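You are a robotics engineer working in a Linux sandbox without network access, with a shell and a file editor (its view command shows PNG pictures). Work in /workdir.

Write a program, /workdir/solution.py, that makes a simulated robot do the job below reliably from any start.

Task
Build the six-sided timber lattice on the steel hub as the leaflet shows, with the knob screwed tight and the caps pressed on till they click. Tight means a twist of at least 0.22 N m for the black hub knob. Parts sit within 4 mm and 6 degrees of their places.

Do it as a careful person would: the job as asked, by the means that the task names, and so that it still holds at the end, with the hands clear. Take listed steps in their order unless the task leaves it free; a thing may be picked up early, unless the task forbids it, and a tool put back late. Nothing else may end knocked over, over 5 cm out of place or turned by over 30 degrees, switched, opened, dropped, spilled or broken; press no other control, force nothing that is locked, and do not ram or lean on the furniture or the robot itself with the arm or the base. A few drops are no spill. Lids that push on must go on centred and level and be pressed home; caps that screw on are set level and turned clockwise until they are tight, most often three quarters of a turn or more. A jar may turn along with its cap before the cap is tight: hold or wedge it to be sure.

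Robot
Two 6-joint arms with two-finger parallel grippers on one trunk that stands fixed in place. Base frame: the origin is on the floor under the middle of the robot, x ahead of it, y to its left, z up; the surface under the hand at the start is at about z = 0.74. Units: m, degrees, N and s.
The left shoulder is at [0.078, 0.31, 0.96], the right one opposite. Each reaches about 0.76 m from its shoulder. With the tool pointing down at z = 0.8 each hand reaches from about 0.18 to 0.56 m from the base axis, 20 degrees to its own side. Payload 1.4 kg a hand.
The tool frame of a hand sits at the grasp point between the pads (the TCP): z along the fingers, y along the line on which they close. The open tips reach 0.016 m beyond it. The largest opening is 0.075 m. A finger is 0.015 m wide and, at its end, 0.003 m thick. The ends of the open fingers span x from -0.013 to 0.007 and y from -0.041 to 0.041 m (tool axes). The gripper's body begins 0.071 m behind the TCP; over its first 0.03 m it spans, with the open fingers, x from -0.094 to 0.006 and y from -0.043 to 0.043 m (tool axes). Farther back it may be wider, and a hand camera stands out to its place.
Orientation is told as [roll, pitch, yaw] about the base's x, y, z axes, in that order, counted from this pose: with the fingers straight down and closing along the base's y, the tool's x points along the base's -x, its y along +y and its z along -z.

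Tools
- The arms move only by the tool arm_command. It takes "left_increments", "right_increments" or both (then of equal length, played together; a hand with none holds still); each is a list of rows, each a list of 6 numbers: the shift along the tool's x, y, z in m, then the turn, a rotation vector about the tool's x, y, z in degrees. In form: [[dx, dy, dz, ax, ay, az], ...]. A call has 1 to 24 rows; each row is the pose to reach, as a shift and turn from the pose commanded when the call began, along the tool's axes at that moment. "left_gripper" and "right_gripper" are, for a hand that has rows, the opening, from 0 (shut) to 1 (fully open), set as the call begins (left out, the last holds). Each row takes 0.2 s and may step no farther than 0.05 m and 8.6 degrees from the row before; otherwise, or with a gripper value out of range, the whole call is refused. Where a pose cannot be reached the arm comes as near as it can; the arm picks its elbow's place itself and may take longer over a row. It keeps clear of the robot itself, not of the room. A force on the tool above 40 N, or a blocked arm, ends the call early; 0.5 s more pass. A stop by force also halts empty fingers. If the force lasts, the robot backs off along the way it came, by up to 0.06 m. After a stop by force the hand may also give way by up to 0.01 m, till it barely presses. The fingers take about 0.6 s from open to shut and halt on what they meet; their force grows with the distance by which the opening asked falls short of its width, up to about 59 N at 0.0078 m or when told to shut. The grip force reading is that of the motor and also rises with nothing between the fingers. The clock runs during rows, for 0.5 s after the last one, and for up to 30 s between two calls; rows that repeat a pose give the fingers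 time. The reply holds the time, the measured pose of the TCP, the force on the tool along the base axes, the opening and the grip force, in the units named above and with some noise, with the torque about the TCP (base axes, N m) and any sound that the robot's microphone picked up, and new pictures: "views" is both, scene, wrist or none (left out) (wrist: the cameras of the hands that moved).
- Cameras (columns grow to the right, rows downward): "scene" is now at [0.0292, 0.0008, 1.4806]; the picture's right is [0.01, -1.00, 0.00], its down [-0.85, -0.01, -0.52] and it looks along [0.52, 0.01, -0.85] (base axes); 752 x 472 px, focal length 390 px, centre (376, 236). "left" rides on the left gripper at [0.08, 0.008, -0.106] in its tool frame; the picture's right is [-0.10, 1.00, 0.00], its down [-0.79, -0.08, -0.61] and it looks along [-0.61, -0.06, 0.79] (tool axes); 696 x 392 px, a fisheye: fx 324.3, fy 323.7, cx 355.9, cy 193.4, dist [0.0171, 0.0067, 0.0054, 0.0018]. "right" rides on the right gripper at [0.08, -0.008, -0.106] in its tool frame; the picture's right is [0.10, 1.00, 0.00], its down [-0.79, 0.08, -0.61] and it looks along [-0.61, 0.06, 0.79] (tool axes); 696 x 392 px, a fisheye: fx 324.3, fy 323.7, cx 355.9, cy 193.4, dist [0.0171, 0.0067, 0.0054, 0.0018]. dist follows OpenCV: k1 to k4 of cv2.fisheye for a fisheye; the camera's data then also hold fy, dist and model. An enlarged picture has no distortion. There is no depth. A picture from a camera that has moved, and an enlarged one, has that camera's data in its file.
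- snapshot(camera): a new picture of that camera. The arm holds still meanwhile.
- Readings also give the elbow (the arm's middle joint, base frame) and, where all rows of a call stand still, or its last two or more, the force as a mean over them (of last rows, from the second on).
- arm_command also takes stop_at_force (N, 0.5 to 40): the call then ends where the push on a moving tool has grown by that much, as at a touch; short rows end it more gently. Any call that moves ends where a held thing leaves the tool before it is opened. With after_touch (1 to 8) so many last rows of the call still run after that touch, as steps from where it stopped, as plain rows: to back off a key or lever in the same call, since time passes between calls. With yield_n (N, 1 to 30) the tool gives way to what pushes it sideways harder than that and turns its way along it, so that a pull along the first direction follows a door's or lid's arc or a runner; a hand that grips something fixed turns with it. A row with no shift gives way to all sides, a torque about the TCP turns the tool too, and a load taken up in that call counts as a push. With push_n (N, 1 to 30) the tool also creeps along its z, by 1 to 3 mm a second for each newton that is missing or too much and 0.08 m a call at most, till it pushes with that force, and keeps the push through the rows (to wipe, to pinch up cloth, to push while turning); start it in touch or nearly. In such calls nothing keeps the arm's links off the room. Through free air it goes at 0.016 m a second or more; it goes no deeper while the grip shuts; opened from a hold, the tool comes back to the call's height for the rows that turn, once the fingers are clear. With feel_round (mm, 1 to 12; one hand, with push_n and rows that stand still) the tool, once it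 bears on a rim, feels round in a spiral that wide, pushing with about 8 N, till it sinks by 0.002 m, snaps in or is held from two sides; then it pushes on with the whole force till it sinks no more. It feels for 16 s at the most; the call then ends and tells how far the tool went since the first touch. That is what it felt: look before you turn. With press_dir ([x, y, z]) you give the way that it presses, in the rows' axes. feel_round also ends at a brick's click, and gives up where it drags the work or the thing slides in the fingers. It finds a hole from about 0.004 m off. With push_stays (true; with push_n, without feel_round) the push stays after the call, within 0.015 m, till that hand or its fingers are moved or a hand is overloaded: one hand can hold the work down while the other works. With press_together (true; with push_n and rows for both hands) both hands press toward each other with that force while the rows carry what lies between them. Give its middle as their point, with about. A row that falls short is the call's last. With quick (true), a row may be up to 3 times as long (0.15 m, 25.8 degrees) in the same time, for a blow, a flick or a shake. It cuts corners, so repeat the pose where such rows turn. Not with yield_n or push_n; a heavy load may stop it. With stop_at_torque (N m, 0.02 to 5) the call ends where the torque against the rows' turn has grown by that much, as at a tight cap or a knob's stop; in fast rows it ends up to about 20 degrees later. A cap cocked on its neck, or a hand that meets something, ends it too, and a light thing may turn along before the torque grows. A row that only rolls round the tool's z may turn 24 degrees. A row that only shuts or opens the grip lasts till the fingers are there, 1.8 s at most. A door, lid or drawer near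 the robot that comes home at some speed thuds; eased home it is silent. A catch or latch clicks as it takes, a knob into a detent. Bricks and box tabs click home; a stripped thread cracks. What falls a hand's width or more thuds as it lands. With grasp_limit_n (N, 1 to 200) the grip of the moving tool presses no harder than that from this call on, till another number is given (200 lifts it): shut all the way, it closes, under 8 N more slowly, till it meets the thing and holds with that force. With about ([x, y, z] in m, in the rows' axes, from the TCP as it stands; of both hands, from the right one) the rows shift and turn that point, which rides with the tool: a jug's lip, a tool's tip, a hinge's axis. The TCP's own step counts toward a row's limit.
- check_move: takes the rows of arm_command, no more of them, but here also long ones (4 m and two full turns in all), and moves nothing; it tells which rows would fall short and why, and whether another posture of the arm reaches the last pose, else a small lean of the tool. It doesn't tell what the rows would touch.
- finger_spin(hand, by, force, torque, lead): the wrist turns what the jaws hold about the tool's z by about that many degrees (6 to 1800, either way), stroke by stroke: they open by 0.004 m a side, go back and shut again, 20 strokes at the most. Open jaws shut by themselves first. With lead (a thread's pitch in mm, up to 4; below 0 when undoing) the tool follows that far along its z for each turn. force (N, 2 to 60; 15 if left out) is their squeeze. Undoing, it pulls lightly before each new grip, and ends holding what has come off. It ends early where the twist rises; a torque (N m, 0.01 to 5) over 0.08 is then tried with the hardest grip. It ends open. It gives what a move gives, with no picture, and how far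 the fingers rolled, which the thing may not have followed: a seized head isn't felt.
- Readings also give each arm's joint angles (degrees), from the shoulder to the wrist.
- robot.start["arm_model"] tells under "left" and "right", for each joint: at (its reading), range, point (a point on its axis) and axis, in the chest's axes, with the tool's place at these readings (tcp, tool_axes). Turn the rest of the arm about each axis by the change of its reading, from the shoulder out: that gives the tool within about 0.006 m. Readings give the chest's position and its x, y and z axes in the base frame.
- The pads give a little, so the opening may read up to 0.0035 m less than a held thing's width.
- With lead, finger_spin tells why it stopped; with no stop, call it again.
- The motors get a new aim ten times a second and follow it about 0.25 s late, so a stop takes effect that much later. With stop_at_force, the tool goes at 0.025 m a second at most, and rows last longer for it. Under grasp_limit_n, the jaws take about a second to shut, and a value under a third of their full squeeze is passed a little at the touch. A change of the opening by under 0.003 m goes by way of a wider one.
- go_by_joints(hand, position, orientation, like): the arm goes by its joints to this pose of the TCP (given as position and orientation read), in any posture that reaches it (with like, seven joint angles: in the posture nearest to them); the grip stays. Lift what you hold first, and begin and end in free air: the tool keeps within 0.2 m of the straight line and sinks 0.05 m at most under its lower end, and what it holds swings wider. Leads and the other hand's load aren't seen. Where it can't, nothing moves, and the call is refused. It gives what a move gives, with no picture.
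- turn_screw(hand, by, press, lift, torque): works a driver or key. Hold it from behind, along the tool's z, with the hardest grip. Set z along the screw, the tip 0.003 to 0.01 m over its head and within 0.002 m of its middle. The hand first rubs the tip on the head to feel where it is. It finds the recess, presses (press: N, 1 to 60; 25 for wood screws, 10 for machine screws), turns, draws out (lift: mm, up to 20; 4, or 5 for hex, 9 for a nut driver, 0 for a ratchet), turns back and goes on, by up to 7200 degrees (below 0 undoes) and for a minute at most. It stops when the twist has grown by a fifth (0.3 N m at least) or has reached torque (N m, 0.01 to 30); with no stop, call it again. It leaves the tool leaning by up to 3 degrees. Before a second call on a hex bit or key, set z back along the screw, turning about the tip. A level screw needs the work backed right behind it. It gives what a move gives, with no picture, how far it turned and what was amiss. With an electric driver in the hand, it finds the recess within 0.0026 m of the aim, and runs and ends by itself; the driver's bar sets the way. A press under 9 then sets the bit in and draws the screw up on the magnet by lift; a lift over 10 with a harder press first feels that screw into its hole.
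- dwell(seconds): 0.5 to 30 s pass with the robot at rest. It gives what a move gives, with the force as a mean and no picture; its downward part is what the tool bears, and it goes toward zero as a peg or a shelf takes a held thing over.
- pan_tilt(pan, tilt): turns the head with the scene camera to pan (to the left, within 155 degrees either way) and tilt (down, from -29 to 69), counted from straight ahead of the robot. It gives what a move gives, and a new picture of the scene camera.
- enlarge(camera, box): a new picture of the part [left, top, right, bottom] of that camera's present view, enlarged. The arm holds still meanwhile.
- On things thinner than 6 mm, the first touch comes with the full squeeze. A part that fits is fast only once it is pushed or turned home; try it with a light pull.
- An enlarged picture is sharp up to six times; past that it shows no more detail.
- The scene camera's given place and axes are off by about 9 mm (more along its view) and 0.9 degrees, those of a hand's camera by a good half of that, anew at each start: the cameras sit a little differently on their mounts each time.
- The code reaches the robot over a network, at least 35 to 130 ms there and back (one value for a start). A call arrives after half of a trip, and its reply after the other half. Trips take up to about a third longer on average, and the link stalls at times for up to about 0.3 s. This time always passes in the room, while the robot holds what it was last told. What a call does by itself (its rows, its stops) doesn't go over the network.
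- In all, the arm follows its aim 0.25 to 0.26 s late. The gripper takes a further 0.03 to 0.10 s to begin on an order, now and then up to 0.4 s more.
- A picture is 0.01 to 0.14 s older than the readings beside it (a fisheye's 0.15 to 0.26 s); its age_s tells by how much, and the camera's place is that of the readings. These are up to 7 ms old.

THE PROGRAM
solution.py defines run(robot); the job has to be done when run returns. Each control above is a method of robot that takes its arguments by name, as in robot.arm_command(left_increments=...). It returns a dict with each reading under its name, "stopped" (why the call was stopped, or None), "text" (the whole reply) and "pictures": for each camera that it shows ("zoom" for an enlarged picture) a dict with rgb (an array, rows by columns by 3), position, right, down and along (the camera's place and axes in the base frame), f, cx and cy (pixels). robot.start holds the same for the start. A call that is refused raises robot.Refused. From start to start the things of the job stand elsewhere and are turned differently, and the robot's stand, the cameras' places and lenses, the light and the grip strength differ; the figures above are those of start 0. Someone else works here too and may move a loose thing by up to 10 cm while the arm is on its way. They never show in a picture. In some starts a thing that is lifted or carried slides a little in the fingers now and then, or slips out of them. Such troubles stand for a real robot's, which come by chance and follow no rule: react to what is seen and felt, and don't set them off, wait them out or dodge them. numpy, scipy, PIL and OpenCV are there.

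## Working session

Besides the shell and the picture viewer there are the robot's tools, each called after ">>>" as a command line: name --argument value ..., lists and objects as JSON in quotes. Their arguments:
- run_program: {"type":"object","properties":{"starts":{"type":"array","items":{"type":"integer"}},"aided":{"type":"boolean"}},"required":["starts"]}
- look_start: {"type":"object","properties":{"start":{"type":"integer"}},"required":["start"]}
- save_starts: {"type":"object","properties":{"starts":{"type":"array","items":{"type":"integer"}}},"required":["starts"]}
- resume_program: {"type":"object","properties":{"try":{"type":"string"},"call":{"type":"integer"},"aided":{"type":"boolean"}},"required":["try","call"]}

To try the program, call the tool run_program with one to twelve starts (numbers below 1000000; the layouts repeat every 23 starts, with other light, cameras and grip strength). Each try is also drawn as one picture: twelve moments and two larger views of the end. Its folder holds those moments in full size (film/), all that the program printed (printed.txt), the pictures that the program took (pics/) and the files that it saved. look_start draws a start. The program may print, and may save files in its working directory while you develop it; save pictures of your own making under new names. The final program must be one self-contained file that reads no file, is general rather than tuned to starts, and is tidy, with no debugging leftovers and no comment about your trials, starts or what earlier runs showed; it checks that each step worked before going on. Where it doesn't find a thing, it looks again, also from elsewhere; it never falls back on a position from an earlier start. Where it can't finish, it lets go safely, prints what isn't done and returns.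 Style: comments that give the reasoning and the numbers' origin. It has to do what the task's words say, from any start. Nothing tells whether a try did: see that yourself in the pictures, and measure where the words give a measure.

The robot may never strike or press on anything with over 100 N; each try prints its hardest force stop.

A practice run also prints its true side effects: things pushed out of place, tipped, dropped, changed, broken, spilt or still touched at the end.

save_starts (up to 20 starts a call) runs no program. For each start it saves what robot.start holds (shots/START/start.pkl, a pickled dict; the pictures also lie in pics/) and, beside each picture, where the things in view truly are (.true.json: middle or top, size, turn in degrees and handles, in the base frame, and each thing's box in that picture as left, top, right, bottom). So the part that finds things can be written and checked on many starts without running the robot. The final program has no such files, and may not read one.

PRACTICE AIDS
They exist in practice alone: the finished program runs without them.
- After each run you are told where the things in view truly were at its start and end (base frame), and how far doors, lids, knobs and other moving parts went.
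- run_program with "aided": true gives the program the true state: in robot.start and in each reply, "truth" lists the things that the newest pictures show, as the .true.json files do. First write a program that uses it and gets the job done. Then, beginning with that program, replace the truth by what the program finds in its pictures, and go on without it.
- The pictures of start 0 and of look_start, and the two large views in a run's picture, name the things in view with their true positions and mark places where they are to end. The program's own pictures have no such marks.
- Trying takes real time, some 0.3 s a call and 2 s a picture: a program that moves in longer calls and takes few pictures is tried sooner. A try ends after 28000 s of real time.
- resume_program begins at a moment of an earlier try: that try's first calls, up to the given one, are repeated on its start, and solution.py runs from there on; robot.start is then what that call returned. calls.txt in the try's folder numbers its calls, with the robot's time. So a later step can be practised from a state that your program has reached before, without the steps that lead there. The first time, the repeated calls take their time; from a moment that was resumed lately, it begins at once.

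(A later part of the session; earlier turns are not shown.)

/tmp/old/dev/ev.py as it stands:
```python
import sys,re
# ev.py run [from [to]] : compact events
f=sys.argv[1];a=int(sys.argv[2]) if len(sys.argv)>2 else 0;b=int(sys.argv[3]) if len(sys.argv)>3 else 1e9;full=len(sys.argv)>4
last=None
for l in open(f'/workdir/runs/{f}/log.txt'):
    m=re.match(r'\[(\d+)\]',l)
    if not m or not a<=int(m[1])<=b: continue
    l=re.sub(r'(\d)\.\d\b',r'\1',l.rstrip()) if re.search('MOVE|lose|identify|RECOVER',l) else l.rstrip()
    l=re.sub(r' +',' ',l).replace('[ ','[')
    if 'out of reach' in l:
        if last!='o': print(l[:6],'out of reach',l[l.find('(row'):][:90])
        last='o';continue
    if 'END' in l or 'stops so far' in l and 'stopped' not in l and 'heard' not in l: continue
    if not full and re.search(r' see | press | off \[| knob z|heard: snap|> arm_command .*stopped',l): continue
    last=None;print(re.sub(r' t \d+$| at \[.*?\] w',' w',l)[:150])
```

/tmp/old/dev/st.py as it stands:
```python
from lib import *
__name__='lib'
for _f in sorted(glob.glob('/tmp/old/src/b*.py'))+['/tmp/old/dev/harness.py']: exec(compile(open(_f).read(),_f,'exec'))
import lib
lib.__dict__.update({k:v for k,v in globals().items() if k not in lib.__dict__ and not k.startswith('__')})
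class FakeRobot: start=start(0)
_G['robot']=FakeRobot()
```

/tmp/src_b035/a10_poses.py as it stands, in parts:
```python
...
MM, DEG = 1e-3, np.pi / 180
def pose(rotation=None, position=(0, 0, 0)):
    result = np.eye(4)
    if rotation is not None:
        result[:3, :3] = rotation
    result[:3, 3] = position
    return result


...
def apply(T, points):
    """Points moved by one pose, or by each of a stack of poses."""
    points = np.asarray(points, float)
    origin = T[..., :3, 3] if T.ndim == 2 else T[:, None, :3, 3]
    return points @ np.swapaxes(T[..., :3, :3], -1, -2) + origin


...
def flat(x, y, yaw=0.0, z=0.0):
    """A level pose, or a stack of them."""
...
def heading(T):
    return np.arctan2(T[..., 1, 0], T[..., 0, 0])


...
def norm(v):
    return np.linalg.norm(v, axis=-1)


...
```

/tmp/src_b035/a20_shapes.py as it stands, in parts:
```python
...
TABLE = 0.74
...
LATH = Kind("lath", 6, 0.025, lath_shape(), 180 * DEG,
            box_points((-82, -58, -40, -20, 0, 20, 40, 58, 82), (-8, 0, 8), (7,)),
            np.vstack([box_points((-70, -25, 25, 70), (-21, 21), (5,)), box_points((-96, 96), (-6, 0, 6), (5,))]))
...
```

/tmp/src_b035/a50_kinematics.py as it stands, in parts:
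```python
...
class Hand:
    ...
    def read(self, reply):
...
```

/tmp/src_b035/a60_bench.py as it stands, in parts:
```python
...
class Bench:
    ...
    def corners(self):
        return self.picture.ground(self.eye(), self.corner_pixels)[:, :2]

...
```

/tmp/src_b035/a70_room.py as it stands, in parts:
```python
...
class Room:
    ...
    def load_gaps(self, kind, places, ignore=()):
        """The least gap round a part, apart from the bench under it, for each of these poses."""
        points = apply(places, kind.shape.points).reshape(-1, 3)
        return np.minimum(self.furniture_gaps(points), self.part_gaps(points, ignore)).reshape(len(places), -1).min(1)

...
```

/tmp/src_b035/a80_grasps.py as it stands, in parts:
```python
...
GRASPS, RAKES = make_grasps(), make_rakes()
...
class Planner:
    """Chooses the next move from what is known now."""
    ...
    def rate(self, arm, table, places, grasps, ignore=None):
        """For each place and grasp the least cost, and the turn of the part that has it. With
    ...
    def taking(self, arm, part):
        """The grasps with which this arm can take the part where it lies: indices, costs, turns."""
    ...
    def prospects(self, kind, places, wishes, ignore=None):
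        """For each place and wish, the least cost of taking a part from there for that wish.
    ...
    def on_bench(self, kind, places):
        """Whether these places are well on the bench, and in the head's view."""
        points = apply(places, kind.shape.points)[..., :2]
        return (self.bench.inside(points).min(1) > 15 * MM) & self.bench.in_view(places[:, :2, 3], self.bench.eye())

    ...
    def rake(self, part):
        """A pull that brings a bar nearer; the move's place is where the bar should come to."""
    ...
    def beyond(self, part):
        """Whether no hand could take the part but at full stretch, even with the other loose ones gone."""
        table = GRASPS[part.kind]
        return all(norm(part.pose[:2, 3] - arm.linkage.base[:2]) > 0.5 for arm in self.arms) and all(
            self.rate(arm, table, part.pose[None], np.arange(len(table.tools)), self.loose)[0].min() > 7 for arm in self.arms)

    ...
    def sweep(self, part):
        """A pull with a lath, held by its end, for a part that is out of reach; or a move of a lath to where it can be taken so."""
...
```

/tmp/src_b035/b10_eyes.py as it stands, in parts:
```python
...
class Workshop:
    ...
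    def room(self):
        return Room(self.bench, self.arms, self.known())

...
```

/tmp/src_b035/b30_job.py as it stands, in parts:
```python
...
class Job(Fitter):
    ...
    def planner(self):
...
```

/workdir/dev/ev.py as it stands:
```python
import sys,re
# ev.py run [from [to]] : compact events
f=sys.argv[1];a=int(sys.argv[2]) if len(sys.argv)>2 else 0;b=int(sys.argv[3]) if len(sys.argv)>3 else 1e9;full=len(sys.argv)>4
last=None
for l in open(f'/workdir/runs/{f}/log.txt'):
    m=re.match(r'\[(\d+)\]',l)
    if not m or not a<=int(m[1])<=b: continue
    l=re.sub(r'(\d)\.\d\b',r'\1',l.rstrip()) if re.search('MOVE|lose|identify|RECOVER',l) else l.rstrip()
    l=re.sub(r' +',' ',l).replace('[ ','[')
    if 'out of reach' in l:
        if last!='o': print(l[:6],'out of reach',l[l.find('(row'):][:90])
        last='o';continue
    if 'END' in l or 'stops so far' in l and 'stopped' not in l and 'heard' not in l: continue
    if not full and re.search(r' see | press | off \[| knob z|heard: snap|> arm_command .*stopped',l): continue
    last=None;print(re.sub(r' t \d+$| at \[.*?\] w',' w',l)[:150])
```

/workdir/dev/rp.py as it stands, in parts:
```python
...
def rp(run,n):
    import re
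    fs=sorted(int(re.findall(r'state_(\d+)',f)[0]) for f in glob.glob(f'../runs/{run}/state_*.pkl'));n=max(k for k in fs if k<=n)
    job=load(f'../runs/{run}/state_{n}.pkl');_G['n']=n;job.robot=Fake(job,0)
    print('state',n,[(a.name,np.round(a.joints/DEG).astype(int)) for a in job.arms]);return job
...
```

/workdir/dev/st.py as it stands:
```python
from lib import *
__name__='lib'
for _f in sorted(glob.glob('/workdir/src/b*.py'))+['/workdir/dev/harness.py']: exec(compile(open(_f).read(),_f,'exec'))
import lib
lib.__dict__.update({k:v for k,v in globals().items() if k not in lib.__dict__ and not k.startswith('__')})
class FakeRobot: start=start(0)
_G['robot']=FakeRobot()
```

```bash
cd /workdir; python3 dev/ev.py 035_start92 | head -90; ls runs/035_start92 | head -80; cat dev/t_plan.py
```

```text
[40] ROUND step 2 missing [] hub [459.4 -93.8 35.7] skews []
[40] MOVE carry spoke 3 right to [487 -304] from [518 60 740] lean 0 tilt 36 w 22 cost 5 w
[52] MOVE carry hub 0 right to [417 20] from [459 -93 740] lean 0 tilt 12 w 8 cost 0 w
[61] SETBACK the right arm was stopped: stopped in row 2 (right hand): the held thing left the tool; the commanded pose is now the measured one
[61] RECOVER hub held True op 0 at [468 -88 778]
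[62] lose hub 0 [468 -88 779]
[68] identify scene hub True [462 -95 740] [460 -94 740 0 0 35]
[68] ROUND step 2 missing [] hub [460.3 -94.5 35.6] skews []
[68] MOVE carry hub 0 right to [416 20] from [460 -94 740] lean 0 tilt 0 w 8 cost 0 w
[80] MOVE carry lath 11 right to [599 -121] from [618 -132 740] lean 0 tilt 36 w 24 cost 70 w
[83] lose lath 11 [618 -131 740]
[84] identify right lath True [638 -54 740] [646 -48 740 0 0 42]
[84] SETBACK a lath isn't where it was
[84] RECOVER lath held False op 36 at [646 -48 740]
[91] ROUND step 2 missing [] hub [416.6 20.9 79.6] skews []
[91] MOVE carry lath 11 right to [643 -86] from [646 -48 740] lean 0 tilt 36 w 24 cost 73 w
[102] MOVE carry lath 11 right to [626 -93] from [643 -86 740] lean 0 tilt 36 w 24 cost 73 w
[114] MOVE carry lath 11 right to [626 -93] from [625 -93 740] lean 0 tilt 36 w 24 cost 73 w
[124] MOVE carry lath 11 right to [626 -93] from [626 -94 740] lean 0 tilt 36 w 24 cost 73 w
[136] MOVE carry lath 11 right to [626 -93] from [626 -92 740] lean 0 tilt 36 w 24 cost 73 w
[147] MOVE carry lath 11 right to [626 -93] from [628 -94 740] lean 0 tilt 36 w 24 cost 73 w
[159] MOVE carry lath 11 right to [626 -93] from [627 -94 740] lean 0 tilt 36 w 24 cost 73 w
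[171] MOVE carry lath 11 right to [626 -93] from [624 -94 740] lean 0 tilt 36 w 24 cost 73 w
[181] MOVE carry lath 11 right to [626 -93] from [629 -95 740] lean 0 tilt 36 w 24 cost 73 w
[191] MOVE carry lath 11 right to [626 -93] from [626 -95 740] lean 0 tilt 36 w 24 cost 73 w
[201] MOVE carry lath 11 right to [626 -93] from [627 -94 740] lean 0 tilt 36 w 24 cost 73 w
[212] MOVE carry lath 11 right to [626 -93] from [626 -94 740] lean 0 tilt 36 w 24 cost 73 w
[224] MOVE carry lath 11 right to [626 -93] from [626 -94 740] lean 0 tilt 36 w 24 cost 73 w
[236] MOVE carry lath 11 right to [626 -93] from [626 -94 740] lean 0 tilt 36 w 24 cost 73 w
[246] MOVE carry lath 11 right to [626 -93] from [626 -93 740] lean 0 tilt 36 w 24 cost 73 w
[258] MOVE carry lath 11 right to [626 -93] from [627 -94 740] lean 0 tilt 36 w 24 cost 73 w
[268] MOVE carry lath 11 right to [626 -93] from [627 -93 740] lean 0 tilt 36 w 24 cost 73 w
[280] MOVE carry lath 11 right to [626 -93] from [626 -93 740] lean 0 tilt 36 w 24 cost 73 w
[291] MOVE carry lath 11 right to [626 -93] from [627 -94 740] lean 0 tilt 36 w 24 cost 73 w
[302] MOVE carry lath 11 right to [626 -93] from [626 -95 740] lean 0 tilt 36 w 24 cost 73 w
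[312] MOVE carry lath 11 right to [626 -93] from [626 -93 740] lean 0 tilt 36 w 24 cost 73 w
[323] MOVE carry lath 11 right to [626 -93] from [629 -94 740] lean 0 tilt 36 w 24 cost 73 w
calls.txt
film
film.png
log.txt
pics
printed.txt
s0042.jpg
s0043.jpg
s0048.jpg
s0054.jpg
s0055.jpg
s0068i.jpg
s0070.jpg
s0071.jpg
s0076.jpg
s0082.jpg
s0083.jpg
s0084i.jpg
s0093.jpg
s0094.jpg
s0098.jpg
s0103.jpg
s0104.jpg
s0110.jpg
s0115.jpg
s0116.jpg
s0120.jpg
s0125.jpg
s0126.jpg
s0132.jpg
s0137.jpg
s0138.jpg
s0143.jpg
s0148.jpg
s0149.jpg
s0155.jpg
s0160.jpg
s0161.jpg
s0167.jpg
s0172.jpg
s0173.jpg
s0177.jpg
s0182.jpg
s0183.jpg
s0187.jpg
s0192.jpg
s0193.jpg
s0197.jpg
s0202.jpg
s0203.jpg
s0208.jpg
s0213.jpg
s0214.jpg
s0220.jpg
s0225.jpg
s0226.jpg
s0232.jpg
s0237.jpg
s0238.jpg
s0242.jpg
s0247.jpg
s0248.jpg
s0254.jpg
s0259.jpg
s0260.jpg
s0264.jpg
s0269.jpg
s0270.jpg
s0276.jpg
s0281.jpg
s0282.jpg
s0287.jpg
s0292.jpg
s0293.jpg
s0298.jpg
s0303.jpg
s0304.jpg
s0308.jpg
s0313.jpg
s0314.jpg
from st import *
def first(s):
    fs=sorted(int(f.split('_')[-1][:-4]) for f in glob.glob(f'../runs/022_start{s}/state_*.pkl'));job=load(f'../runs/022_start{s}/state_{fs[0]}.pkl')
    c=job.bench.corners();c=c[np.argsort(c[:,0])];return job,c[:2].mean(0)
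class Moved:
    def __init__(s,b,d): s.b,s.d=b,d
    def corners(s): return s.b.corners()+s.d
    def eye(s): return s.b.eye()
    def inside(s,p): return s.b.inside(p-s.d)
    def behind_leaflet(s,p): return s.b.behind_leaflet(p-s.d)
    in_view=Bench.in_view
def combo(i,k):
    job,f0=first(i);f1=first(k)[1];d=f1-f0
    for p in job.parts: p.put(shift(*d)@p.pose,None)
    job.bench=Moved(job.bench,d);return job
def play(job,tag,only_far=False,rng=np.random.default_rng(0)):
    t0=time.time();arms,parts,bench,seats,hub=job.arms,job.parts,job.bench,job.seats,job.hub
    site=job.site if job.site is not None else Planner(arms,bench,parts,seats).choose_site();log=[];t1=time.time();worst=0
    for n in range(70):
        if all(q.part for q in seats): break
        t2=time.time();pl=Planner(arms,bench,parts,seats,site)
        if only_far and not any(map(pl.beyond,pl.loose)): log.append('near');break
        m=pl.next_move();worst=max(worst,time.time()-t2)
        if m is None:
            kind=[q for q in seats if not q.part][0].kind
            bad=[q for q in pl.loose if q.kind.upright is kind] if pl.hub_in_place() else [hub]
            q=bad[0];a=min(arms,key=lambda a:norm(a.linkage.base[:2]-q.pose[:2,3]));d=q.pose[:2,3]-a.linkage.base[:2]
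            log.append('!!%s r%.2f a%d n%s'%(q.kind.name,norm(d),wrap(heading(q.pose)-np.arctan2(d[1],d[0]))/DEG,[len(pl.taking(a,q)[0]) for a in arms]));break
        tilt=np.arccos(np.clip(-m.grasp[2,2],-1,1))/DEG
        log.append('%s%s%s%d%s'%(m.part.kind.name[0],m.arm.name[0].upper(),dict(mount='',carry='>',rake='~',sweep='SW',drag='DR')[m.action],round(m.cost),'/%d'%round(tilt) if tilt>30 else ''))
        if m.action=='mount': m.seat.part,m.part.seat=m.part,m.seat;m.part.put(m.seat.local@m.turn,hub)
        elif m.action=='sweep':
            q=m.push[0];r=lambda T:min(norm(a.linkage.base[:2]-T[:2,3]) for a in arms)*1e3
            log[-1]+='(%s%d>%d)'%(q.kind.name[0],r(q.pose),r(m.push[3]));q.put(m.push[3]@flat(*rng.normal(size=3)*(.005,.005,.1)),None)
        elif m.action=='drag': hub.put(shift(*(m.place-m.part.pose)[:2,3])@hub.pose,None);site=hub.pose
        else:
            T=m.place@m.turn
            if lean_of(T)>.2:
                U=T@m.part.kind.tipping;m.part.kind=m.part.kind.upright if lean_of(U)<.8 else CAP_ON_SIDE;T=flat(*T[:2,3],heading(T) if m.part.kind is not CAP_ON_SIDE else np.arctan2(U[1,2],U[0,2]),TABLE);log[-1]+='roll'
            m.part.put(T,None)
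        if m.part is hub: site=hub.pose
        if os.environ.get('V'): print(log[-1],parts.index(m.part),m.part.pose[:2,3]*1e3,[(parts.index(p),p.kind.name,p.pose[:2,3]*1e3) for p in pl.loose if pl.beyond(p)],'%.1f'%(time.time()-t2),flush=True)
        if only_far and n>12: break
    print(tag,np.round(site[:2,3]*100).astype(int),len(log),'t%.0f+%.0f/%.0f'%(t1-t0,time.time()-t1,worst),*log,flush=True)
if sys.argv[1]=='far':
    for i in range(12):
        for k in range(12):
            job=combo(i,k);pl=Planner(job.arms,job.bench,job.parts,job.seats);far=[p for p in pl.loose if pl.beyond(p)]
            if far: print('%d,%d'%(i,k),' '.join('%s%d'%(p.kind.name[0],min(norm(a.linkage.base[:2]-p.pose[:2,3]) for a in job.arms)*1e3) for p in far),end=' | ')
        print()
elif sys.argv[1]!='none':
    for a in sys.argv[2:]: play(combo(*map(int,a.split(','))),a,sys.argv[1]=='f')
```

```bash
cd /workdir/dev; cat > /tmp/t1.py <<'EOF'
exec(open('rp.py').read())
job=rp('035_start92',114)
pl=job.planner()
for i,p in enumerate(job.parts): print(i,p.kind.name,np.round(p.pose[:2,3]*1e3),round(heading(p.pose)/DEG),p.known,pl.beyond(p) if p in pl.loose else '',[len(pl.taking(a,p)[0]) for a in job.arms] if p in pl.loose else '')
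print(job.bench.corners())
far=[p for p in pl.loose if pl.beyond(p)]
_a=Planner.aside
def aside(s,part,must=None,shun=None):
    m=_a(s,part,must,shun)
    print('aside',job.parts.index(part),m and (m.cost,m.arm.name,m.place[:2,3]), None if must is None else [(k,g,round(must[k,g],1)) for k,g in zip(*np.nonzero(np.isfinite(must)))]);return m
Planner.aside=aside
for p in far:
    print('rake',pl.rake(p)); m=pl.sweep(p); print(m and (m.action,m.cost))
EOF
PYTHONPATH=$PYTHONPATH:. OMP_NUM_THREADS=1 python3 /tmp/t1.py
```

```text
state 114 [('left', array([-76,  11,  88,  82,  90, -16])), ('right', array([ 16,  58,  66,  24,  73, -28]))]
0 hub [417.0  21.0] 80 True  
1 spoke [341.0 241.0] -99 True False [303, 76]
2 spoke [596.0 427.0] 86 True False [74, 0]
3 spoke [ 487.0 -305.0] 99 True False [10, 307]
4 spoke [434.0 281.0] -78 True False [289, 24]
5 spoke [460.0 431.0] -129 True False [239, 0]
6 spoke [821.0 212.0] -146 True True [0, 0]
7 knob [ 548.0 -550.0] 2 True False [0, 3]
8 lath [ 367.0 -557.0] 112 True False [0, 70]
9 lath [ 424.0 -361.0] 106 True False [0, 87]
10 lath [ 670.0 -326.0] 135 True False [0, 14]
11 lath [626.0 -93.0] 49 True False [0, 20]
12 lath [ 410.0 -201.0] 6 True False [0, 68]
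13 lath [ 572.0 -443.0] 12 True False [0, 38]
14 cap [368.0 365.0] 0 True False [8, 0]
15 cap [366.0 444.0] 0 True False [8, 0]
16 cap [724.0 272.0] 0 True False [1, 0]
17 cap [543.0 293.0] 0 True False [8, 0]
18 cap [712.0 225.0] 0 True False [1, 0]
19 cap [724.0 336.0] 0 True False [1, 0]
[[ 0.3 -0.7]
 [ 1.0 -0.7]
 [ 1.0  0.5]
 [ 0.3  0.5]]
rake None
aside 8 (np.float64(81.41511337504177), 'right', array([ 0.4, -0.5])) [(np.int64(0), np.int64(72), np.float64(-5.4)), (np.int64(0), np.int64(74), np.float64(-5.8)), (np.int64(0), np.int64(76), np.float64(-5.9)), (np.int64(0), np.int64(77), np.float64(-6.6)), (np.int64(0), np.int64(80), np.float64(-5.6)), (np.int64(0), np.int64(82), np.float64(-6.0)), (np.int64(0), np.int64(84), np.float64(-6.7)), (np.int64(0), np.int64(85), np.float64(-6.9))]
aside 9 (np.float64(76.54116448391422), 'right', array([ 0.6, -0.2])) [(np.int64(0), np.int64(72), np.float64(-5.4)), (np.int64(0), np.int64(74), np.float64(-5.8)), (np.int64(0), np.int64(76), np.float64(-5.9)), (np.int64(0), np.int64(77), np.float64(-6.6)), (np.int64(0), np.int64(80), np.float64(-5.6)), (np.int64(0), np.int64(82), np.float64(-6.0)), (np.int64(0), np.int64(84), np.float64(-6.7)), (np.int64(0), np.int64(85), np.float64(-6.9))]
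aside 10 (np.float64(77.30919783459404), 'right', array([ 0.6, -0.2])) [(np.int64(0), np.int64(72), np.float64(-5.4)), (np.int64(0), np.int64(74), np.float64(-5.8)), (np.int64(0), np.int64(76), np.float64(-5.9)), (np.int64(0), np.int64(77), np.float64(-6.6)), (np.int64(0), np.int64(80), np.float64(-5.6)), (np.int64(0), np.int64(82), np.float64(-6.0)), (np.int64(0), np.int64(84), np.float64(-6.7)), (np.int64(0), np.int64(85), np.float64(-6.9))]
aside 11 (np.float64(73.31454866651302), 'right', array([ 0.6, -0.1])) [(np.int64(0), np.int64(72), np.float64(-5.4)), (np.int64(0), np.int64(74), np.float64(-5.8)), (np.int64(0), np.int64(76), np.float64(-5.9)), (np.int64(0), np.int64(77), np.float64(-6.6)), (np.int64(0), np.int64(80), np.float64(-5.6)), (np.int64(0), np.int64(82), np.float64(-6.0)), (np.int64(0), np.int64(84), np.float64(-6.7)), (np.int64(0), np.int64(85), np.float64(-6.9))]
aside 12 (np.float64(75.73479316708254), 'right', array([ 0.4, -0.2])) [(np.int64(0), np.int64(72), np.float64(-5.4)), (np.int64(0), np.int64(74), np.float64(-5.8)), (np.int64(0), np.int64(76), np.float64(-5.9)), (np.int64(0), np.int64(77), np.float64(-6.6)), (np.int64(0), np.int64(80), np.float64(-5.6)), (np.int64(0), np.int64(82), np.float64(-6.0)), (np.int64(0), np.int64(84), np.float64(-6.7)), (np.int64(0), np.int64(85), np.float64(-6.9))]
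aside 13 (np.float64(78.38258847178602), 'right', array([ 0.6, -0.3])) [(np.int64(0), np.int64(72), np.float64(-5.4)), (np.int64(0), np.int64(74), np.float64(-5.8)), (np.int64(0), np.int64(76), np.float64(-5.9)), (np.int64(0), np.int64(77), np.float64(-6.6)), (np.int64(0), np.int64(80), np.float64(-5.6)), (np.int64(0), np.int64(82), np.float64(-6.0)), (np.int64(0), np.int64(84), np.float64(-6.7)), (np.int64(0), np.int64(85), np.float64(-6.9))]
('carry', np.float64(73.31454866651302))
```

View /workdir/runs/035_start92/film.png

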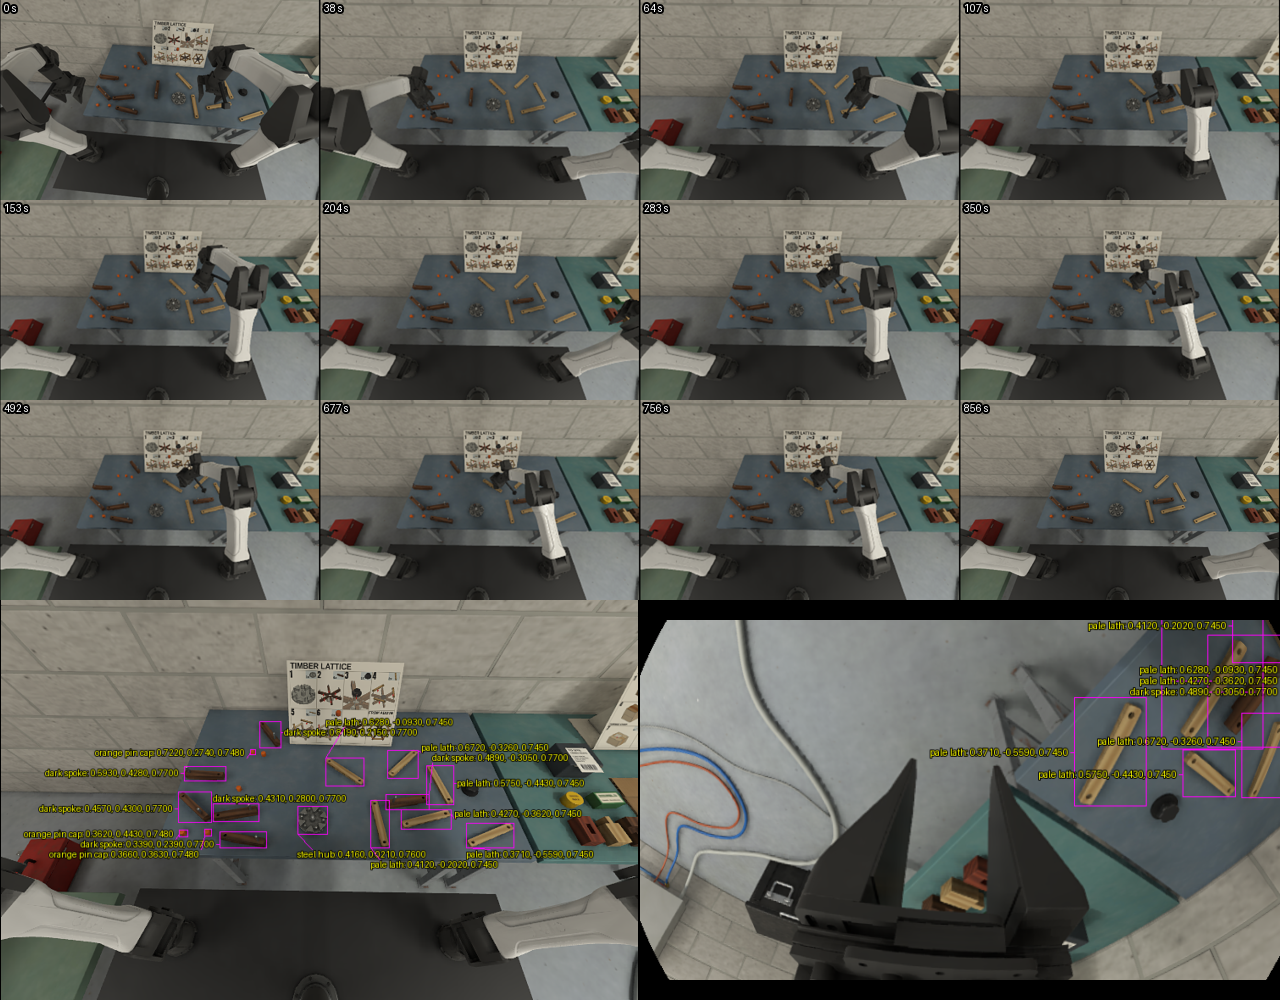

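```bash
cd /workdir/dev; cat > /tmp/t2.py <<'EOF'
exec(open('rp.py').read())
job=rp('035_start92',114)
pl=job.planner()
far=[p for p in pl.loose if pl.beyond(p)]
M={}
def aside(s,part,must=None,shun=None):
    M['m']=must;return None
Planner.aside=aside
pl.sweep(far[0]);must=M['m'];self=pl
tb=GRASPS[LATH]
print([(g,np.round(tb.tools[g][0,3]*1e3),round(np.arccos(-tb.tools[g][2,2])/DEG)) for g in np.flatnonzero(np.isfinite(must[0]))])
kind=LATH;part=job.parts[11]
random=np.random.default_rng(1)
t=time.time()
places = flat(*random.uniform((0.22, -0.65, 0), (0.65, 0.65, 2 * np.pi), (30000, 3)).T, TABLE)
outside = norm(apply(places, kind.shape.points)[..., :2] - self.site[:2, 3]).min(1) > self.CLEARING + 8 * MM
places = places[outside & self.on_bench(kind, places)];print(len(places),time.time()-t)
gaps = self.room.load_gaps(kind, places, [part]);places=places[gaps>12*MM];print(len(places),time.time()-t)
wish = must[:, None] - must.min()
pr=self.prospects(kind, places, wish)[:, 0];print((pr<16).sum(),time.time()-t)
places=places[pr<16];pr=pr[pr<16]
for i in range(8,14):
    g,c,tu=pl.taking(job.arms[1],job.parts[i])
    r=(pl.rate(job.arms[1],tb,places,g)[0]+c).min(1)
    k=np.argsort(r+3*pr)[:5]
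    print(i,np.isfinite(r).sum(),[(np.round(places[j,:2,3]*1e3),round(heading(places[j])/DEG),round(pr[j],1),round(r[j],1)) for j in k])
print(np.round(places[np.argsort(places[:,1,3])[:20],:2,3]*1e3).tolist())
print(self.CLEARING,job.arms[1].linkage.base)
EOF
PYTHONPATH=$PYTHONPATH:. OMP_NUM_THREADS=1 python3 /tmp/t2.py
```

```text
state 114 [('left', array([-76,  11,  88,  82,  90, -16])), ('right', array([ 16,  58,  66,  24,  73, -28]))]
[(np.int64(72), np.float64(60.0), 0), (np.int64(74), np.float64(62.0), 12), (np.int64(76), np.float64(64.0), 22), (np.int64(77), np.float64(66.0), 30), (np.int64(80), np.float64(75.0), 0), (np.int64(82), np.float64(77.0), 12), (np.int64(84), np.float64(79.0), 22), (np.int64(85), np.float64(80.0), 30)]
9418 0.2915632724761963
1101 1.142164707183838
127 1.1572003364562988
8 0 [(array([593.0, 172.0]), -68, np.float64(2.1), np.float64(inf)), (array([630.0, 218.0]), 110, np.float64(1.3), np.float64(inf)), (array([580.0, 261.0]), 47, np.float64(4.3), np.float64(inf)), (array([589.0, 284.0]), 53, np.float64(2.1), np.float64(inf)), (array([648.0, 219.0]), 122, np.float64(6.4), np.float64(inf))]
9 0 [(array([593.0, 172.0]), -68, np.float64(2.1), np.float64(inf)), (array([630.0, 218.0]), 110, np.float64(1.3), np.float64(inf)), (array([580.0, 261.0]), 47, np.float64(4.3), np.float64(inf)), (array([589.0, 284.0]), 53, np.float64(2.1), np.float64(inf)), (array([648.0, 219.0]), 122, np.float64(6.4), np.float64(inf))]
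10 0 [(array([593.0, 172.0]), -68, np.float64(2.1), np.float64(inf)), (array([630.0, 218.0]), 110, np.float64(1.3), np.float64(inf)), (array([580.0, 261.0]), 47, np.float64(4.3), np.float64(inf)), (array([589.0, 284.0]), 53, np.float64(2.1), np.float64(inf)), (array([648.0, 219.0]), 122, np.float64(6.4), np.float64(inf))]
11 0 [(array([593.0, 172.0]), -68, np.float64(2.1), np.float64(inf)), (array([630.0, 218.0]), 110, np.float64(1.3), np.float64(inf)), (array([580.0, 261.0]), 47, np.float64(4.3), np.float64(inf)), (array([589.0, 284.0]), 53, np.float64(2.1), np.float64(inf)), (array([648.0, 219.0]), 122, np.float64(6.4), np.float64(inf))]
12 0 [(array([593.0, 172.0]), -68, np.float64(2.1), np.float64(inf)), (array([630.0, 218.0]), 110, np.float64(1.3), np.float64(inf)), (array([580.0, 261.0]), 47, np.float64(4.3), np.float64(inf)), (array([589.0, 284.0]), 53, np.float64(2.1), np.float64(inf)), (array([648.0, 219.0]), 122, np.float64(6.4), np.float64(inf))]
13 0 [(array([593.0, 172.0]), -68, np.float64(2.1), np.float64(inf)), (array([630.0, 218.0]), 110, np.float64(1.3), np.float64(inf)), (array([580.0, 261.0]), 47, np.float64(4.3), np.float64(inf)), (array([589.0, 284.0]), 53, np.float64(2.1), np.float64(inf)), (array([648.0, 219.0]), 122, np.float64(6.4), np.float64(inf))]
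[[643.0, 47.0], [649.0, 112.0], [634.0, 114.0], [619.0, 125.0], [635.0, 140.0], [612.0, 142.0], [633.0, 153.0], [609.0, 157.0], [623.0, 158.0], [609.0, 161.0], [600.0, 166.0], [644.0, 169.0], [593.0, 172.0], [639.0, 173.0], [644.0, 175.0], [616.0, 176.0], [604.0, 179.0], [597.0, 182.0], [648.0, 188.0], [630.0, 188.0]]
0.195 [ 0.1 -0.3  1.0]
```

```bash
cd /workdir; python3 dev/ev.py 034_start69 | head -14; python3 dev/ev.py 033_start46 | head -14; grep -l "MOVE sweep\|MOVE rake" runs/03[345]_*/log.txt; cd dev; time PYTHONPATH=$PYTHONPATH:. OMP_NUM_THREADS=1 python3 t_plan.py far
```

```text
[43] identify left spoke False [809 214 740]
[47] identify right spoke False [830 225 740]
[48] identify right lath True [373 -553 740] [372 -552 740 0 0 112]
[52] identify left spoke False [795 205 740]
[57] identify right spoke False [791 200 740]
[58] identify right spoke False [849 245 740]
[62] identify left spoke False [811 229 740]
[66] identify right spoke False [781 196 740]
[68] ROUND step 2 missing [(6, 'spoke')] hub [459.3 -88.6 36.3] skews []
[68] MOVE carry spoke 5 left to [489 308] from [516 66 740] lean 0 tilt 24 w 22 cost 4 w
[81] MOVE carry hub 0 right to [420 40] from [459 -88 740] lean 0 tilt 12 w 8 cost 0 w
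[94] MOVE mount spoke 4 left seat 5 from [429 286 740] lean 0 tilt 12 w 22 cost 0 w
[117] MOVE mount spoke 1 left seat 2 from [336 246 740] lean 0 tilt 0 w 22 cost 0 w
[135] MOVE mount spoke 2 left seat 1 from [453 437 740] lean 0 tilt 12 w 22 cost 0 w
[40] ROUND step 2 missing [] hub [468.6 -92.0 36.4] skews []
[40] MOVE carry spoke 5 right to [487 -304] from [525 62 740] lean 0 tilt 36 w 22 cost 5 w
[52] MOVE carry hub 0 right to [426 40] from [468 -92 740] lean 0 tilt 12 w 8 cost 0 w
[64] MOVE carry lath 10 right to [426 -185] from [419 -199 740] lean 0 tilt 0 w 24 cost 23 w
[75] MOVE sweep lath 10 left to [424 -186] push spoke [824 219] -> [767 299] from [424 -186 740] lean 0 tilt 30 w 24 cost 3 w
[100] lose spoke 6 [767 299 740]
[105] lose cap 17 [716 230 740]
[105] lose cap 18 [726 340 740]
[105] lose cap 19 [727 277 740]
[106] identify scene spoke True [694 278 740] [694 278 740 -0 -0 -112]
[107] identify scene cap True [700 350 740] [701 351 740 0 0 0]
[108] identify scene cap False [675 294 740]
[109] identify scene cap False [654 250 740]
[111] identify left cap True [654 253 740] [660 251 740 0 0 0]
runs/033_start46/log.txt
runs/033_start50/log.txt
runs/033_start52/log.txt
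runs/033_start53/log.txt
runs/033_start54/log.txt
runs/033_start55/log.txt
runs/033_start56/log.txt
runs/033_start57/log.txt
runs/034_start69/log.txt
runs/034_start71/log.txt
runs/034_start73/log.txt
runs/034_start75/log.txt
runs/034_start77/log.txt
runs/034_start78/log.txt
runs/034_start79/log.txt
runs/034_start80/log.txt
runs/035_start100/log.txt
runs/035_start101/log.txt
runs/035_start102/log.txt
runs/035_start103/log.txt
runs/035_start96/log.txt
runs/035_start98/log.txt
0,0 s765 | 0,4 s773 c690 c680 | 0,7 c679 | 

2,0 s791 | 2,4 s797 | 2,5 s726 | 2,7 s751 | 2,8 s745 | 2,9 s757 | 2,10 s732 | 

4,0 l559 l614 | 4,4 l525 | 4,9 l580 | 
5,0 l613 | 5,4 l627 | 
6,0 l616 l713 | 6,1 l525 l612 | 6,2 l615 | 6,3 l531 l618 | 6,4 l622 l716 | 6,5 l642 | 6,6 l527 l614 | 6,7 l584 l667 | 6,8 l570 l667 | 6,9 l682 | 6,10 l557 l651 | 6,11 l613 | 
7,0 l559 | 7,4 l558 | 
8,0 l717 | 8,1 l616 | 8,3 l622 | 8,4 l720 | 8,5 l647 | 8,6 l618 | 8,7 l672 | 8,8 l671 | 8,9 l685 | 8,10 l654 | 8,11 l617 | 
9,0 s739 l622 l617 | 9,4 s767 l665 l626 l546 | 9,5 s742 | 9,7 s755 l599 l592 | 9,8 s696 l581 l571 | 9,9 s697 l574 l584 | 9,10 s704 l561 | 
10,0 l672 l571 | 10,1 l569 | 10,3 l576 | 10,4 s726 l673 l607 c681 | 10,5 s700 | 10,6 l571 | 10,7 s712 l625 | 10,10 l608 | 
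11,0 l555 l620 l683 c739 c698 | 11,1 l577 | 11,2 l584 | 11,3 l583 | 11,4 l554 l625 l683 c752 c702 | 11,5 l564 l606 c699 | 11,6 l579 | 11,7 l585 l632 c719 | 11,8 l575 l637 c694 | 11,9 l589 l654 c703 | 11,10 l560 l618 c688 | 11,11 l523 l580 | 
real	0m10.950s
user	0m10.650s
sys	0m0.257s
```

```bash
cd /workdir; cat src/b20_job.py
```

```text
# ----------------------------------------------------------------------------
# Handling a part
# ----------------------------------------------------------------------------

# How far above its place a part comes to rest by itself.
PROUD = {SPOKE: 0.0, LATH: 0.0, KNOB: 7.5 * MM, CAP: 2 * MM}
PITCH = 1.25 * MM   # of the stud, an M8
HOLD_DOWN = 30      # N; under it the hub takes about 0.5 N m before it slips on the bench
TIGHT = 0.45        # N m: the task's 0.22, and as much again for the friction that leaning on the knob adds
IDLE_TWIST = 0.05   # N m that the wrist reads while it turns freely


class Fitter(Workshop):
    """Takes parts, sets them down, and mounts them."""

    def other(self, arm):
        return self.arms[1 - self.arms.index(arm)]

    def approach(self, move):
        """Look at the part from above, once more from just over its grasp, and go down round it."""
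        arm, part = move.arm, move.part
        self.park(self.other(arm))
        opening = move.width + 2 * PLAY if move.width else 0
        view = self.viewpoint(arm, part.pose @ move.grasp, 0.07, [part])
        for first in (True, False):
            good = self.see(arm, arm.travel(view, self.room(), opening, wait=3, views="wrist"))
            # From so near, a fit may fail on a part that is in its place; then its colour has to fill that place.
            if part not in good and (first or self.sight.lacks(part, 0.8)):
                if part is not self.hub and not (part.seat and self.tight):
                    self.lose(part)
                    self.pick_out(self.sight)
                raise Setback(f"a {part.kind.name} isn't where it was")
            view = shift(z=0.03) @ part.pose @ move.grasp
        tool = part.pose @ move.grasp
        if not self.possible(arm, tool, opening, [part]):
            raise Setback(f"there is no room beside a {part.kind.name}")
        arm.go(view, tool)
        if arm.settle(tool, 1.5 * MM, 2) > 4 * MM:
            raise Setback(f"the fingers don't get down beside a {part.kind.name}")

    def possible(self, arm, tool, opening, ignore):
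        """Whether the arm reaches this pose, and the hand has room there to within what the pictures tell."""
        return arm.reach(tool[None])[1][0] > -2 * DEG and self.room().hand_gaps(arm, tool[None], opening, ignore)[0] > -2 * MM

    def clasp(self, move):
        """Shut the fingers on the part."""
        arm, part = move.arm, move.part
        arm.grip(0)
        if not -6 * MM < arm.opening - move.width < 4 * MM:
            if part not in self.lattice():
                self.lose(part)
            raise Setback(f"the fingers have missed a {part.kind.name}")
        part.hand_over(arm)
        arm.held = part

    def take(self, move):
        arm, part = move.arm, move.part
        self.approach(move)
        # From the lattice, a part has to come clear of the pins.
        lift = 0.03 + 0.012 * (part.pose[2, 3] > TABLE + 0.02)
        self.clasp(move)
        # The pads centre the part and square it; along them, it stays where it was.
        local = inverse(move.grasp)
        axes = np.kron(np.eye(2), abs(local[:3, :3].T))
        part.loosen(axes @ spread(np.array([0.5, 2, 0.5]), np.array([2, 1, 2])))
        part.assume(local, axes @ spread(np.array([5, 0.5, 5]), np.array([1, 5, 2])))
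        arm.load = part.kind.mass
        arm.go(shift(z=lift) @ arm.pose, wait=0)

    def tool_for(self, arm, place):
        return place @ inverse(arm.held.local)

    def let_go(self, arm, parent):
        arm.load = 0.0
        arm.relax()
        part, arm.held = arm.held, None
        part.hand_over(parent)
        arm.grip(arm.opening + 2 * PLAY + 2 * MM)
        return part

    def put(self, move):
        """Set the held part down on the bench."""
        arm, part, place = move.arm, move.part, move.place @ move.turn
        self.see(arm, arm.travel(arm.raised(place @ move.grasp, 0.04), self.room(), wait=3, views="wrist"))
        # If it has swung in the fingers, it lands as nearly level as the hand can bring it.
        for share in np.linspace(0, 1, 5):
            tool = between(self.tool_for(arm, place), place @ move.grasp, share)
            tool = shift(z=TABLE - apply(tool @ part.local, np.vstack(part.kind.shape.corners))[:, 2].min()) @ tool
            if self.possible(arm, tool, arm.opening + 2 * PLAY, [part]):
                break
        arm.go(shift(z=0.015) @ tool, shift(z=-1.5 * MM) @ tool, step=8 * MM, free=False)
        self.let_go(arm, None)
        part.lay_flat(sliding(3, 3))
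        arm.go(shift(z=0.03) @ arm.pose, wait=0)
        if part.kind in ROLLED:   # only a look tells which way it has fallen
            self.lose(part)

    def carry(self, move):
        self.take(move)
        self.put(move)

    def push(self, arm, way):
        """Push along the bench, and come clear of what was pushed."""
        arm.go(shift(*way) @ arm.pose, step=8 * MM, free=False)
        back = shift(*(-0.01 * unit(way))) @ arm.pose
        arm.go(back, arm.raised(back, 0.04), wait=0)

    def rake(self, move):
        way = (move.place[:3, 3] - move.part.pose[:3, 3]) * (1, 1, 0)
        self.approach(move)
        self.lose(move.part)
        self.push(move.arm, way)

    def sweep(self, move):
        """Take a lath by one end, draw a far part nearer with the other, and put the lath back."""
        arm, (part, blade, way, outcome) = move.arm, move.push
        before = part.pose[:2, 3]
        self.take(move)
        self.see(arm, arm.travel(arm.raised(blade @ move.grasp, 0.06), self.room(), wait=3, views="wrist"))
        tool = self.tool_for(arm, shift(*(part.pose[:2, 3] - before)) @ blade)
        if not self.possible(arm, tool, arm.opening, [move.part]):
            raise Setback(f"the lath doesn't get behind the {part.kind.name}")
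        arm.travel(arm.raised(tool, 0.03), self.room(), wait=0)
        # The stretched arm is soft enough to be sent a little into the bench, so the end is surely down.
        arm.go(shift(z=-3 * MM) @ tool, step=6 * MM, free=False)
        part.put(outcome, None, sliding(10, 10))
        self.push(arm, way)
        self.put(move)
        self.lose(part)

    def drag(self, move):
        """Slide the whole lattice along the bench, with no turn that could loosen the knob."""
        arm, way = move.arm, (move.place[:3, 3] - move.part.pose[:3, 3]) * (1, 1, 0)
        self.approach(move)
        arm.grip(0)
        before = arm.pose
        arm.go(shift(*way) @ before, step=5 * MM, free=False)
        arm.relax()
        self.hub.put(shift(*(arm.pose - before)[:2, 3]) @ self.hub.pose, None, sliding(3, 4))
        arm.grip(move.width + 2 * PLAY)
        self.see(arm, arm.go(arm.raised(arm.pose, 0.07), wait=3, views="wrist"))

    def bearers(self, seat):
        """The parts whose pins a seat is on."""
        if seat.kind in (SPOKE, KNOB):
            return [self.hub]
        spokes = [other.part for other in self.seats if other.kind is SPOKE]
        return [spokes[(seat.number + k) % 6] for k in range(1 + (seat.kind is LATH))]

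    def seat_pose(self, move):
        """Where the part has to go. Laths and caps follow the pins as these truly stand."""
        seat = move.seat
        place = self.hub.pose @ seat.local
        if seat.kind in (LATH, CAP):
            pins = np.array([apply(spoke.pose, (SPOKE_PIN, 0, PIN_TOP)) for spoke in self.bearers(seat)])
            x, y, _ = pins[-1] - pins[0]
            place = flat(*pins.mean(0)[:2], np.arctan2(y, x) if seat.kind is LATH else heading(place), place[2, 3])
        if seat.kind is SPOKE:   # as the knob comes tight, its flange swings the spokes by 1 to 2 degrees
            place = place @ shift(SPOKE_HOLE) @ spin(-0.9 * DEG) @ shift(-SPOKE_HOLE)
        return place @ move.turn

    def holes(self, move):
        """Where the part's holes are, counted from where they belong."""
        holes = HOLES[move.part.kind]
        return apply(inverse(self.seat_pose(move)) @ move.part.pose, holes) - holes

    def sits(self, move, slack=0.0):
        """Whether the part is on its pins, as far down as it goes by itself."""
        off = self.holes(move)
        return norm(off[:, :2]).max() < 3.5 * MM and off[:, 2].max() < PROUD[move.part.kind] + move.seat.tolerance + slack

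    def line_up(self, move):
        """Bring the held part to 3 mm above where it starts onto its pins; tell the tool's pose on the seat."""
        arm, part, seat = move.arm, move.part, move.seat
        above = shift(z=seat.travel + 3 * MM)
        view = self.viewpoint(arm, self.tool_for(arm, self.seat_pose(move)), 0.07, self.bearers(seat))
        good = self.see(arm, arm.travel(view, self.room(), wait=3, views="wrist"))
        if part not in good:
            raise Setback(f"the {part.kind.name} isn't seen in the fingers")
        if not any(other in good for other in self.lattice()):
            raise Setback("the lattice isn't where it was")
        tool = self.tool_for(arm, self.seat_pose(move))
        if not self.possible(arm, tool, arm.opening, [part]):
            raise Setback(f"the {part.kind.name} can't be mounted as it lies in the fingers")
        arm.travel(shift(z=0.015) @ above @ tool, self.room(), wait=0)
        self.see(arm, arm.go(above @ tool, wait=3, views="wrist"))
        tool = self.tool_for(arm, self.seat_pose(move))
        arm.settle(above @ tool, 0.8 * MM, 3)
        arm.settle(above @ tool, 1.8 * MM, 4)
        if norm(self.holes(move)[:, :2]).max() > 2.5 * MM:
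            raise Setback(f"the {part.kind.name} can't be brought over its place")
        return tool

    def clicked(self, move):
        return move.part.kind is CAP and self.clicks > move.clicks

    def slide_on(self, move):
        """Lower the held part down its pins as far as it goes, and press a cap on till it clicks."""
        arm, kind, rest = move.arm, move.part.kind, PROUD[move.part.kind]
        for again in (False, True, True):
            tool = shift(z=rest) @ self.line_up(move)
            arm.go(tool, step=4 * MM, wait=0, free=False)
            for force, stir in ((4, 0), (5, 6 * MM), (10, 6 * MM))[again:]:
                arm.press(tool, force, stir)
                if self.holes(move)[:, 2].max() < rest + 2 * MM:
                    break
            # The part may have given way in the fingers instead; only a picture tells.
            self.see(arm, arm.relax(views="wrist"))
            down = self.sits(move)
            # A cap takes 4 to 10 N; from 25 N it slides in the fingers.
            for force in (7, 11, 15, 19) if down and kind is CAP else ():
                if not self.clicked(move):
                    arm.press(self.tool_for(arm, self.seat_pose(move)), force)
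            arm.relax()   # a cap may pop off again as the arm eases
            if self.clicked(move) or down and kind is not CAP:
                return
            arm.go(shift(z=move.seat.travel + 0.01) @ tool, wait=0)
        raise Setback(f"a {kind.name} doesn't go onto its pin")

    def release(self, move):
        """Let the part go on its seat, and look whether it sits there."""
        arm, seat, tool = move.arm, move.seat, move.arm.pose
        part = self.let_go(arm, self.hub)
        self.hub.loosen(sliding(1, 1), level=True)
        for spoke in self.lattice() if seat.kind is not SPOKE else ():
            if spoke.kind is SPOKE:
                spoke.loosen(sliding(0, 0.5), about=SPOKE_HOLE * X)
        place = inverse(self.hub.pose) @ self.seat_pose(move)
        if seat.kind is KNOB:
            place = flat(0, 0, heading(part.local), part.local[2, 3])
        part.put(place, self.hub, spread(np.array([1.5, 1.5, 4]), 2))
        seat.part, part.seat = part, seat
        arm.go(shift(z=0.03) @ arm.pose, wait=0)
        for height in (0.07, 0.11):
            good = self.see(arm, arm.travel(self.viewpoint(arm, tool, height, [part]), self.room(), wait=3, views="wrist"))
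            # A cap that has clicked is home, whatever the picture makes of its height.
            if part in good and (self.clicked(move) or seat.kind is not CAP and self.sits(move, 1 * MM)):
                if seat.kind is not KNOB:
                    part.assume(place, spread(np.array([10, 10, 0.3]), np.array([0.3, 0.3, 10])))
                return
        popped = seat.kind is CAP and not self.clicked(move)
        if part in good or seat.kind is KNOB or popped or self.sight.lacks(part):
            self.lose(part)
            part.known = part in good
            raise Setback(f"a {part.kind.name} doesn't sit on its pin")

    def mount(self, move):
        self.take(move)
        move.clicks = self.clicks
        self.slide_on(move)
        if move.part.kind is KNOB:   # a first stroke makes the thread take
            move.part.seat = move.seat
            self.turn_knob(move)
        self.release(move)

    def stroke(self, move, yaw, height):
        """How far the hand can turn the knob clockwise from that place on the stud."""
        angles = np.arange(41) * 5 * DEG
        tools = self.hub.pose @ flat(0, 0, yaw - angles, height) @ move.grasp
        free = (move.arm.reach(tools)[1] > 8 * DEG) & (self.room().hand_gaps(move.arm, tools, 60 * MM, [move.part]) > 0)
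        return angles[max(np.argmin(np.r_[free, False]) - 1, 0)]

    def turn_knob(self, move):
        """One stroke, leaning on the knob so that the hub can't turn along; tell whether it is tight."""
        arm, place = move.arm, inverse(self.hub.pose) @ move.part.pose
        yaw, height = heading(place), place[2, 3]
        stroke = self.stroke(move, yaw, height)

        def tool(angle):
            return self.hub.pose @ flat(0, 0, yaw - angle, height) @ move.grasp

        def turn_through(angles, push):
            arm.play(arm.leading([arm.reading_for(tool(angle)) for angle in angles], push))

        # Pictures tell the height to 1 mm; well above the spokes, the knob spins freely.
        if height - PITCH * stroke / (2 * np.pi) > SPOKE_HEIGHT + 1.3 * MM:
            arm.press(tool(0), HOLD_DOWN / 3)
            turn_through(np.linspace(0, stroke, 2 + int(stroke / (7 * DEG)))[1:], HOLD_DOWN / 3)
            return False
        arm.press(tool(0), HOLD_DOWN)
        angle, twists = 0.0, np.zeros(1)
        while angle < stroke:
            step = (2 if twists[-2:].max() > 0.1 or len(twists) < 3 else 8) * DEG
            turn_through([angle + step / 2, angle + step], HOLD_DOWN)
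            angle += step
            twists = np.append(twists, arm.torque[2] - IDLE_TWIST)
            # A reading is off by 0.04 N m, so one alone needs a wider margin than two. A twist that
            # stays high for 18 degrees without getting there is all that the hub's hold allows.
            if twists[-1] > TIGHT + 0.08 or twists[-2:].mean() > TIGHT or np.sum(twists > 0.3) > 8:
                return True
            if np.sum(twists > 0.15) > 20:
                raise Setback("the hub turns along before the knob is tight")
        return False

    def regrip_knob(self, move):
        """Let the knob go, turn back, and take it where the longest stroke begins."""
        arm = move.arm
        knob = self.let_go(arm, self.hub)
        height = knob.local[2, 3]
        yaw = max(heading(knob.local) + np.arange(6) * 60 * DEG, key=lambda yaw: self.stroke(move, yaw, height))
        start = self.hub.pose @ flat(0, 0, yaw, height)
        # Of the two ways round, only the one that the wrist's joint goes is open.
        about = -arm.linkage.signs[5] * (arm.reach((start @ move.grasp)[None])[0][0, 5] - arm.joints[5])
        back = about + wrap(yaw - heading(knob.local) - about)
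        angles = np.linspace(back, 0, 2 + int(abs(back) / (7.5 * DEG)))
        knob.put(flat(0, 0, yaw, height), self.hub, spread(np.array([0.3, 0.3, 1.5]), np.array([1, 1, 3])))
        self.hub.loosen(sliding(0.5, 1), level=True)
        self.see(arm, arm.follow([arm.reading_for(start @ spin(-angle) @ move.grasp) for angle in angles], wait=3, views="wrist"))
        arm.settle(self.hub.pose @ flat(0, 0, heading(knob.local), knob.local[2, 3]) @ move.grasp, 1.5 * MM, 2)
        self.clasp(move)

    def knob_move(self, knob):
        """The hand and the grasp that give the longest strokes."""
        moves = [Move("screw", 0, arm, knob, GRASPS[KNOB], 0, turned, seat=knob.seat) for arm in self.arms for turned in range(6)]
        return max(moves, key=lambda move: self.stroke(move, heading(knob.local), knob.local[2, 3]))

    def screw(self, move):
        """Turn the knob till it is tight. The thread is six turns long, and a stroke up to half a turn."""
        self.approach(move)
        self.clasp(move)
        for _ in range(40):
            if self.turn_knob(move):
                self.tight = True
                self.let_go(move.arm, self.hub).loosen(sliding(0, 4))
                self.hub.loosen(sliding(1, 4), level=True)
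                for part in self.lattice()[1:-1]:
                    part.loosen(sliding(0, 1), about=SPOKE_HOLE * X)
                self.see(move.arm, move.arm.go(move.arm.raised(move.arm.pose, 0.07), wait=3, views="wrist"))
                return
            self.regrip_knob(move)
        raise Setback("the knob doesn't get tight")
```

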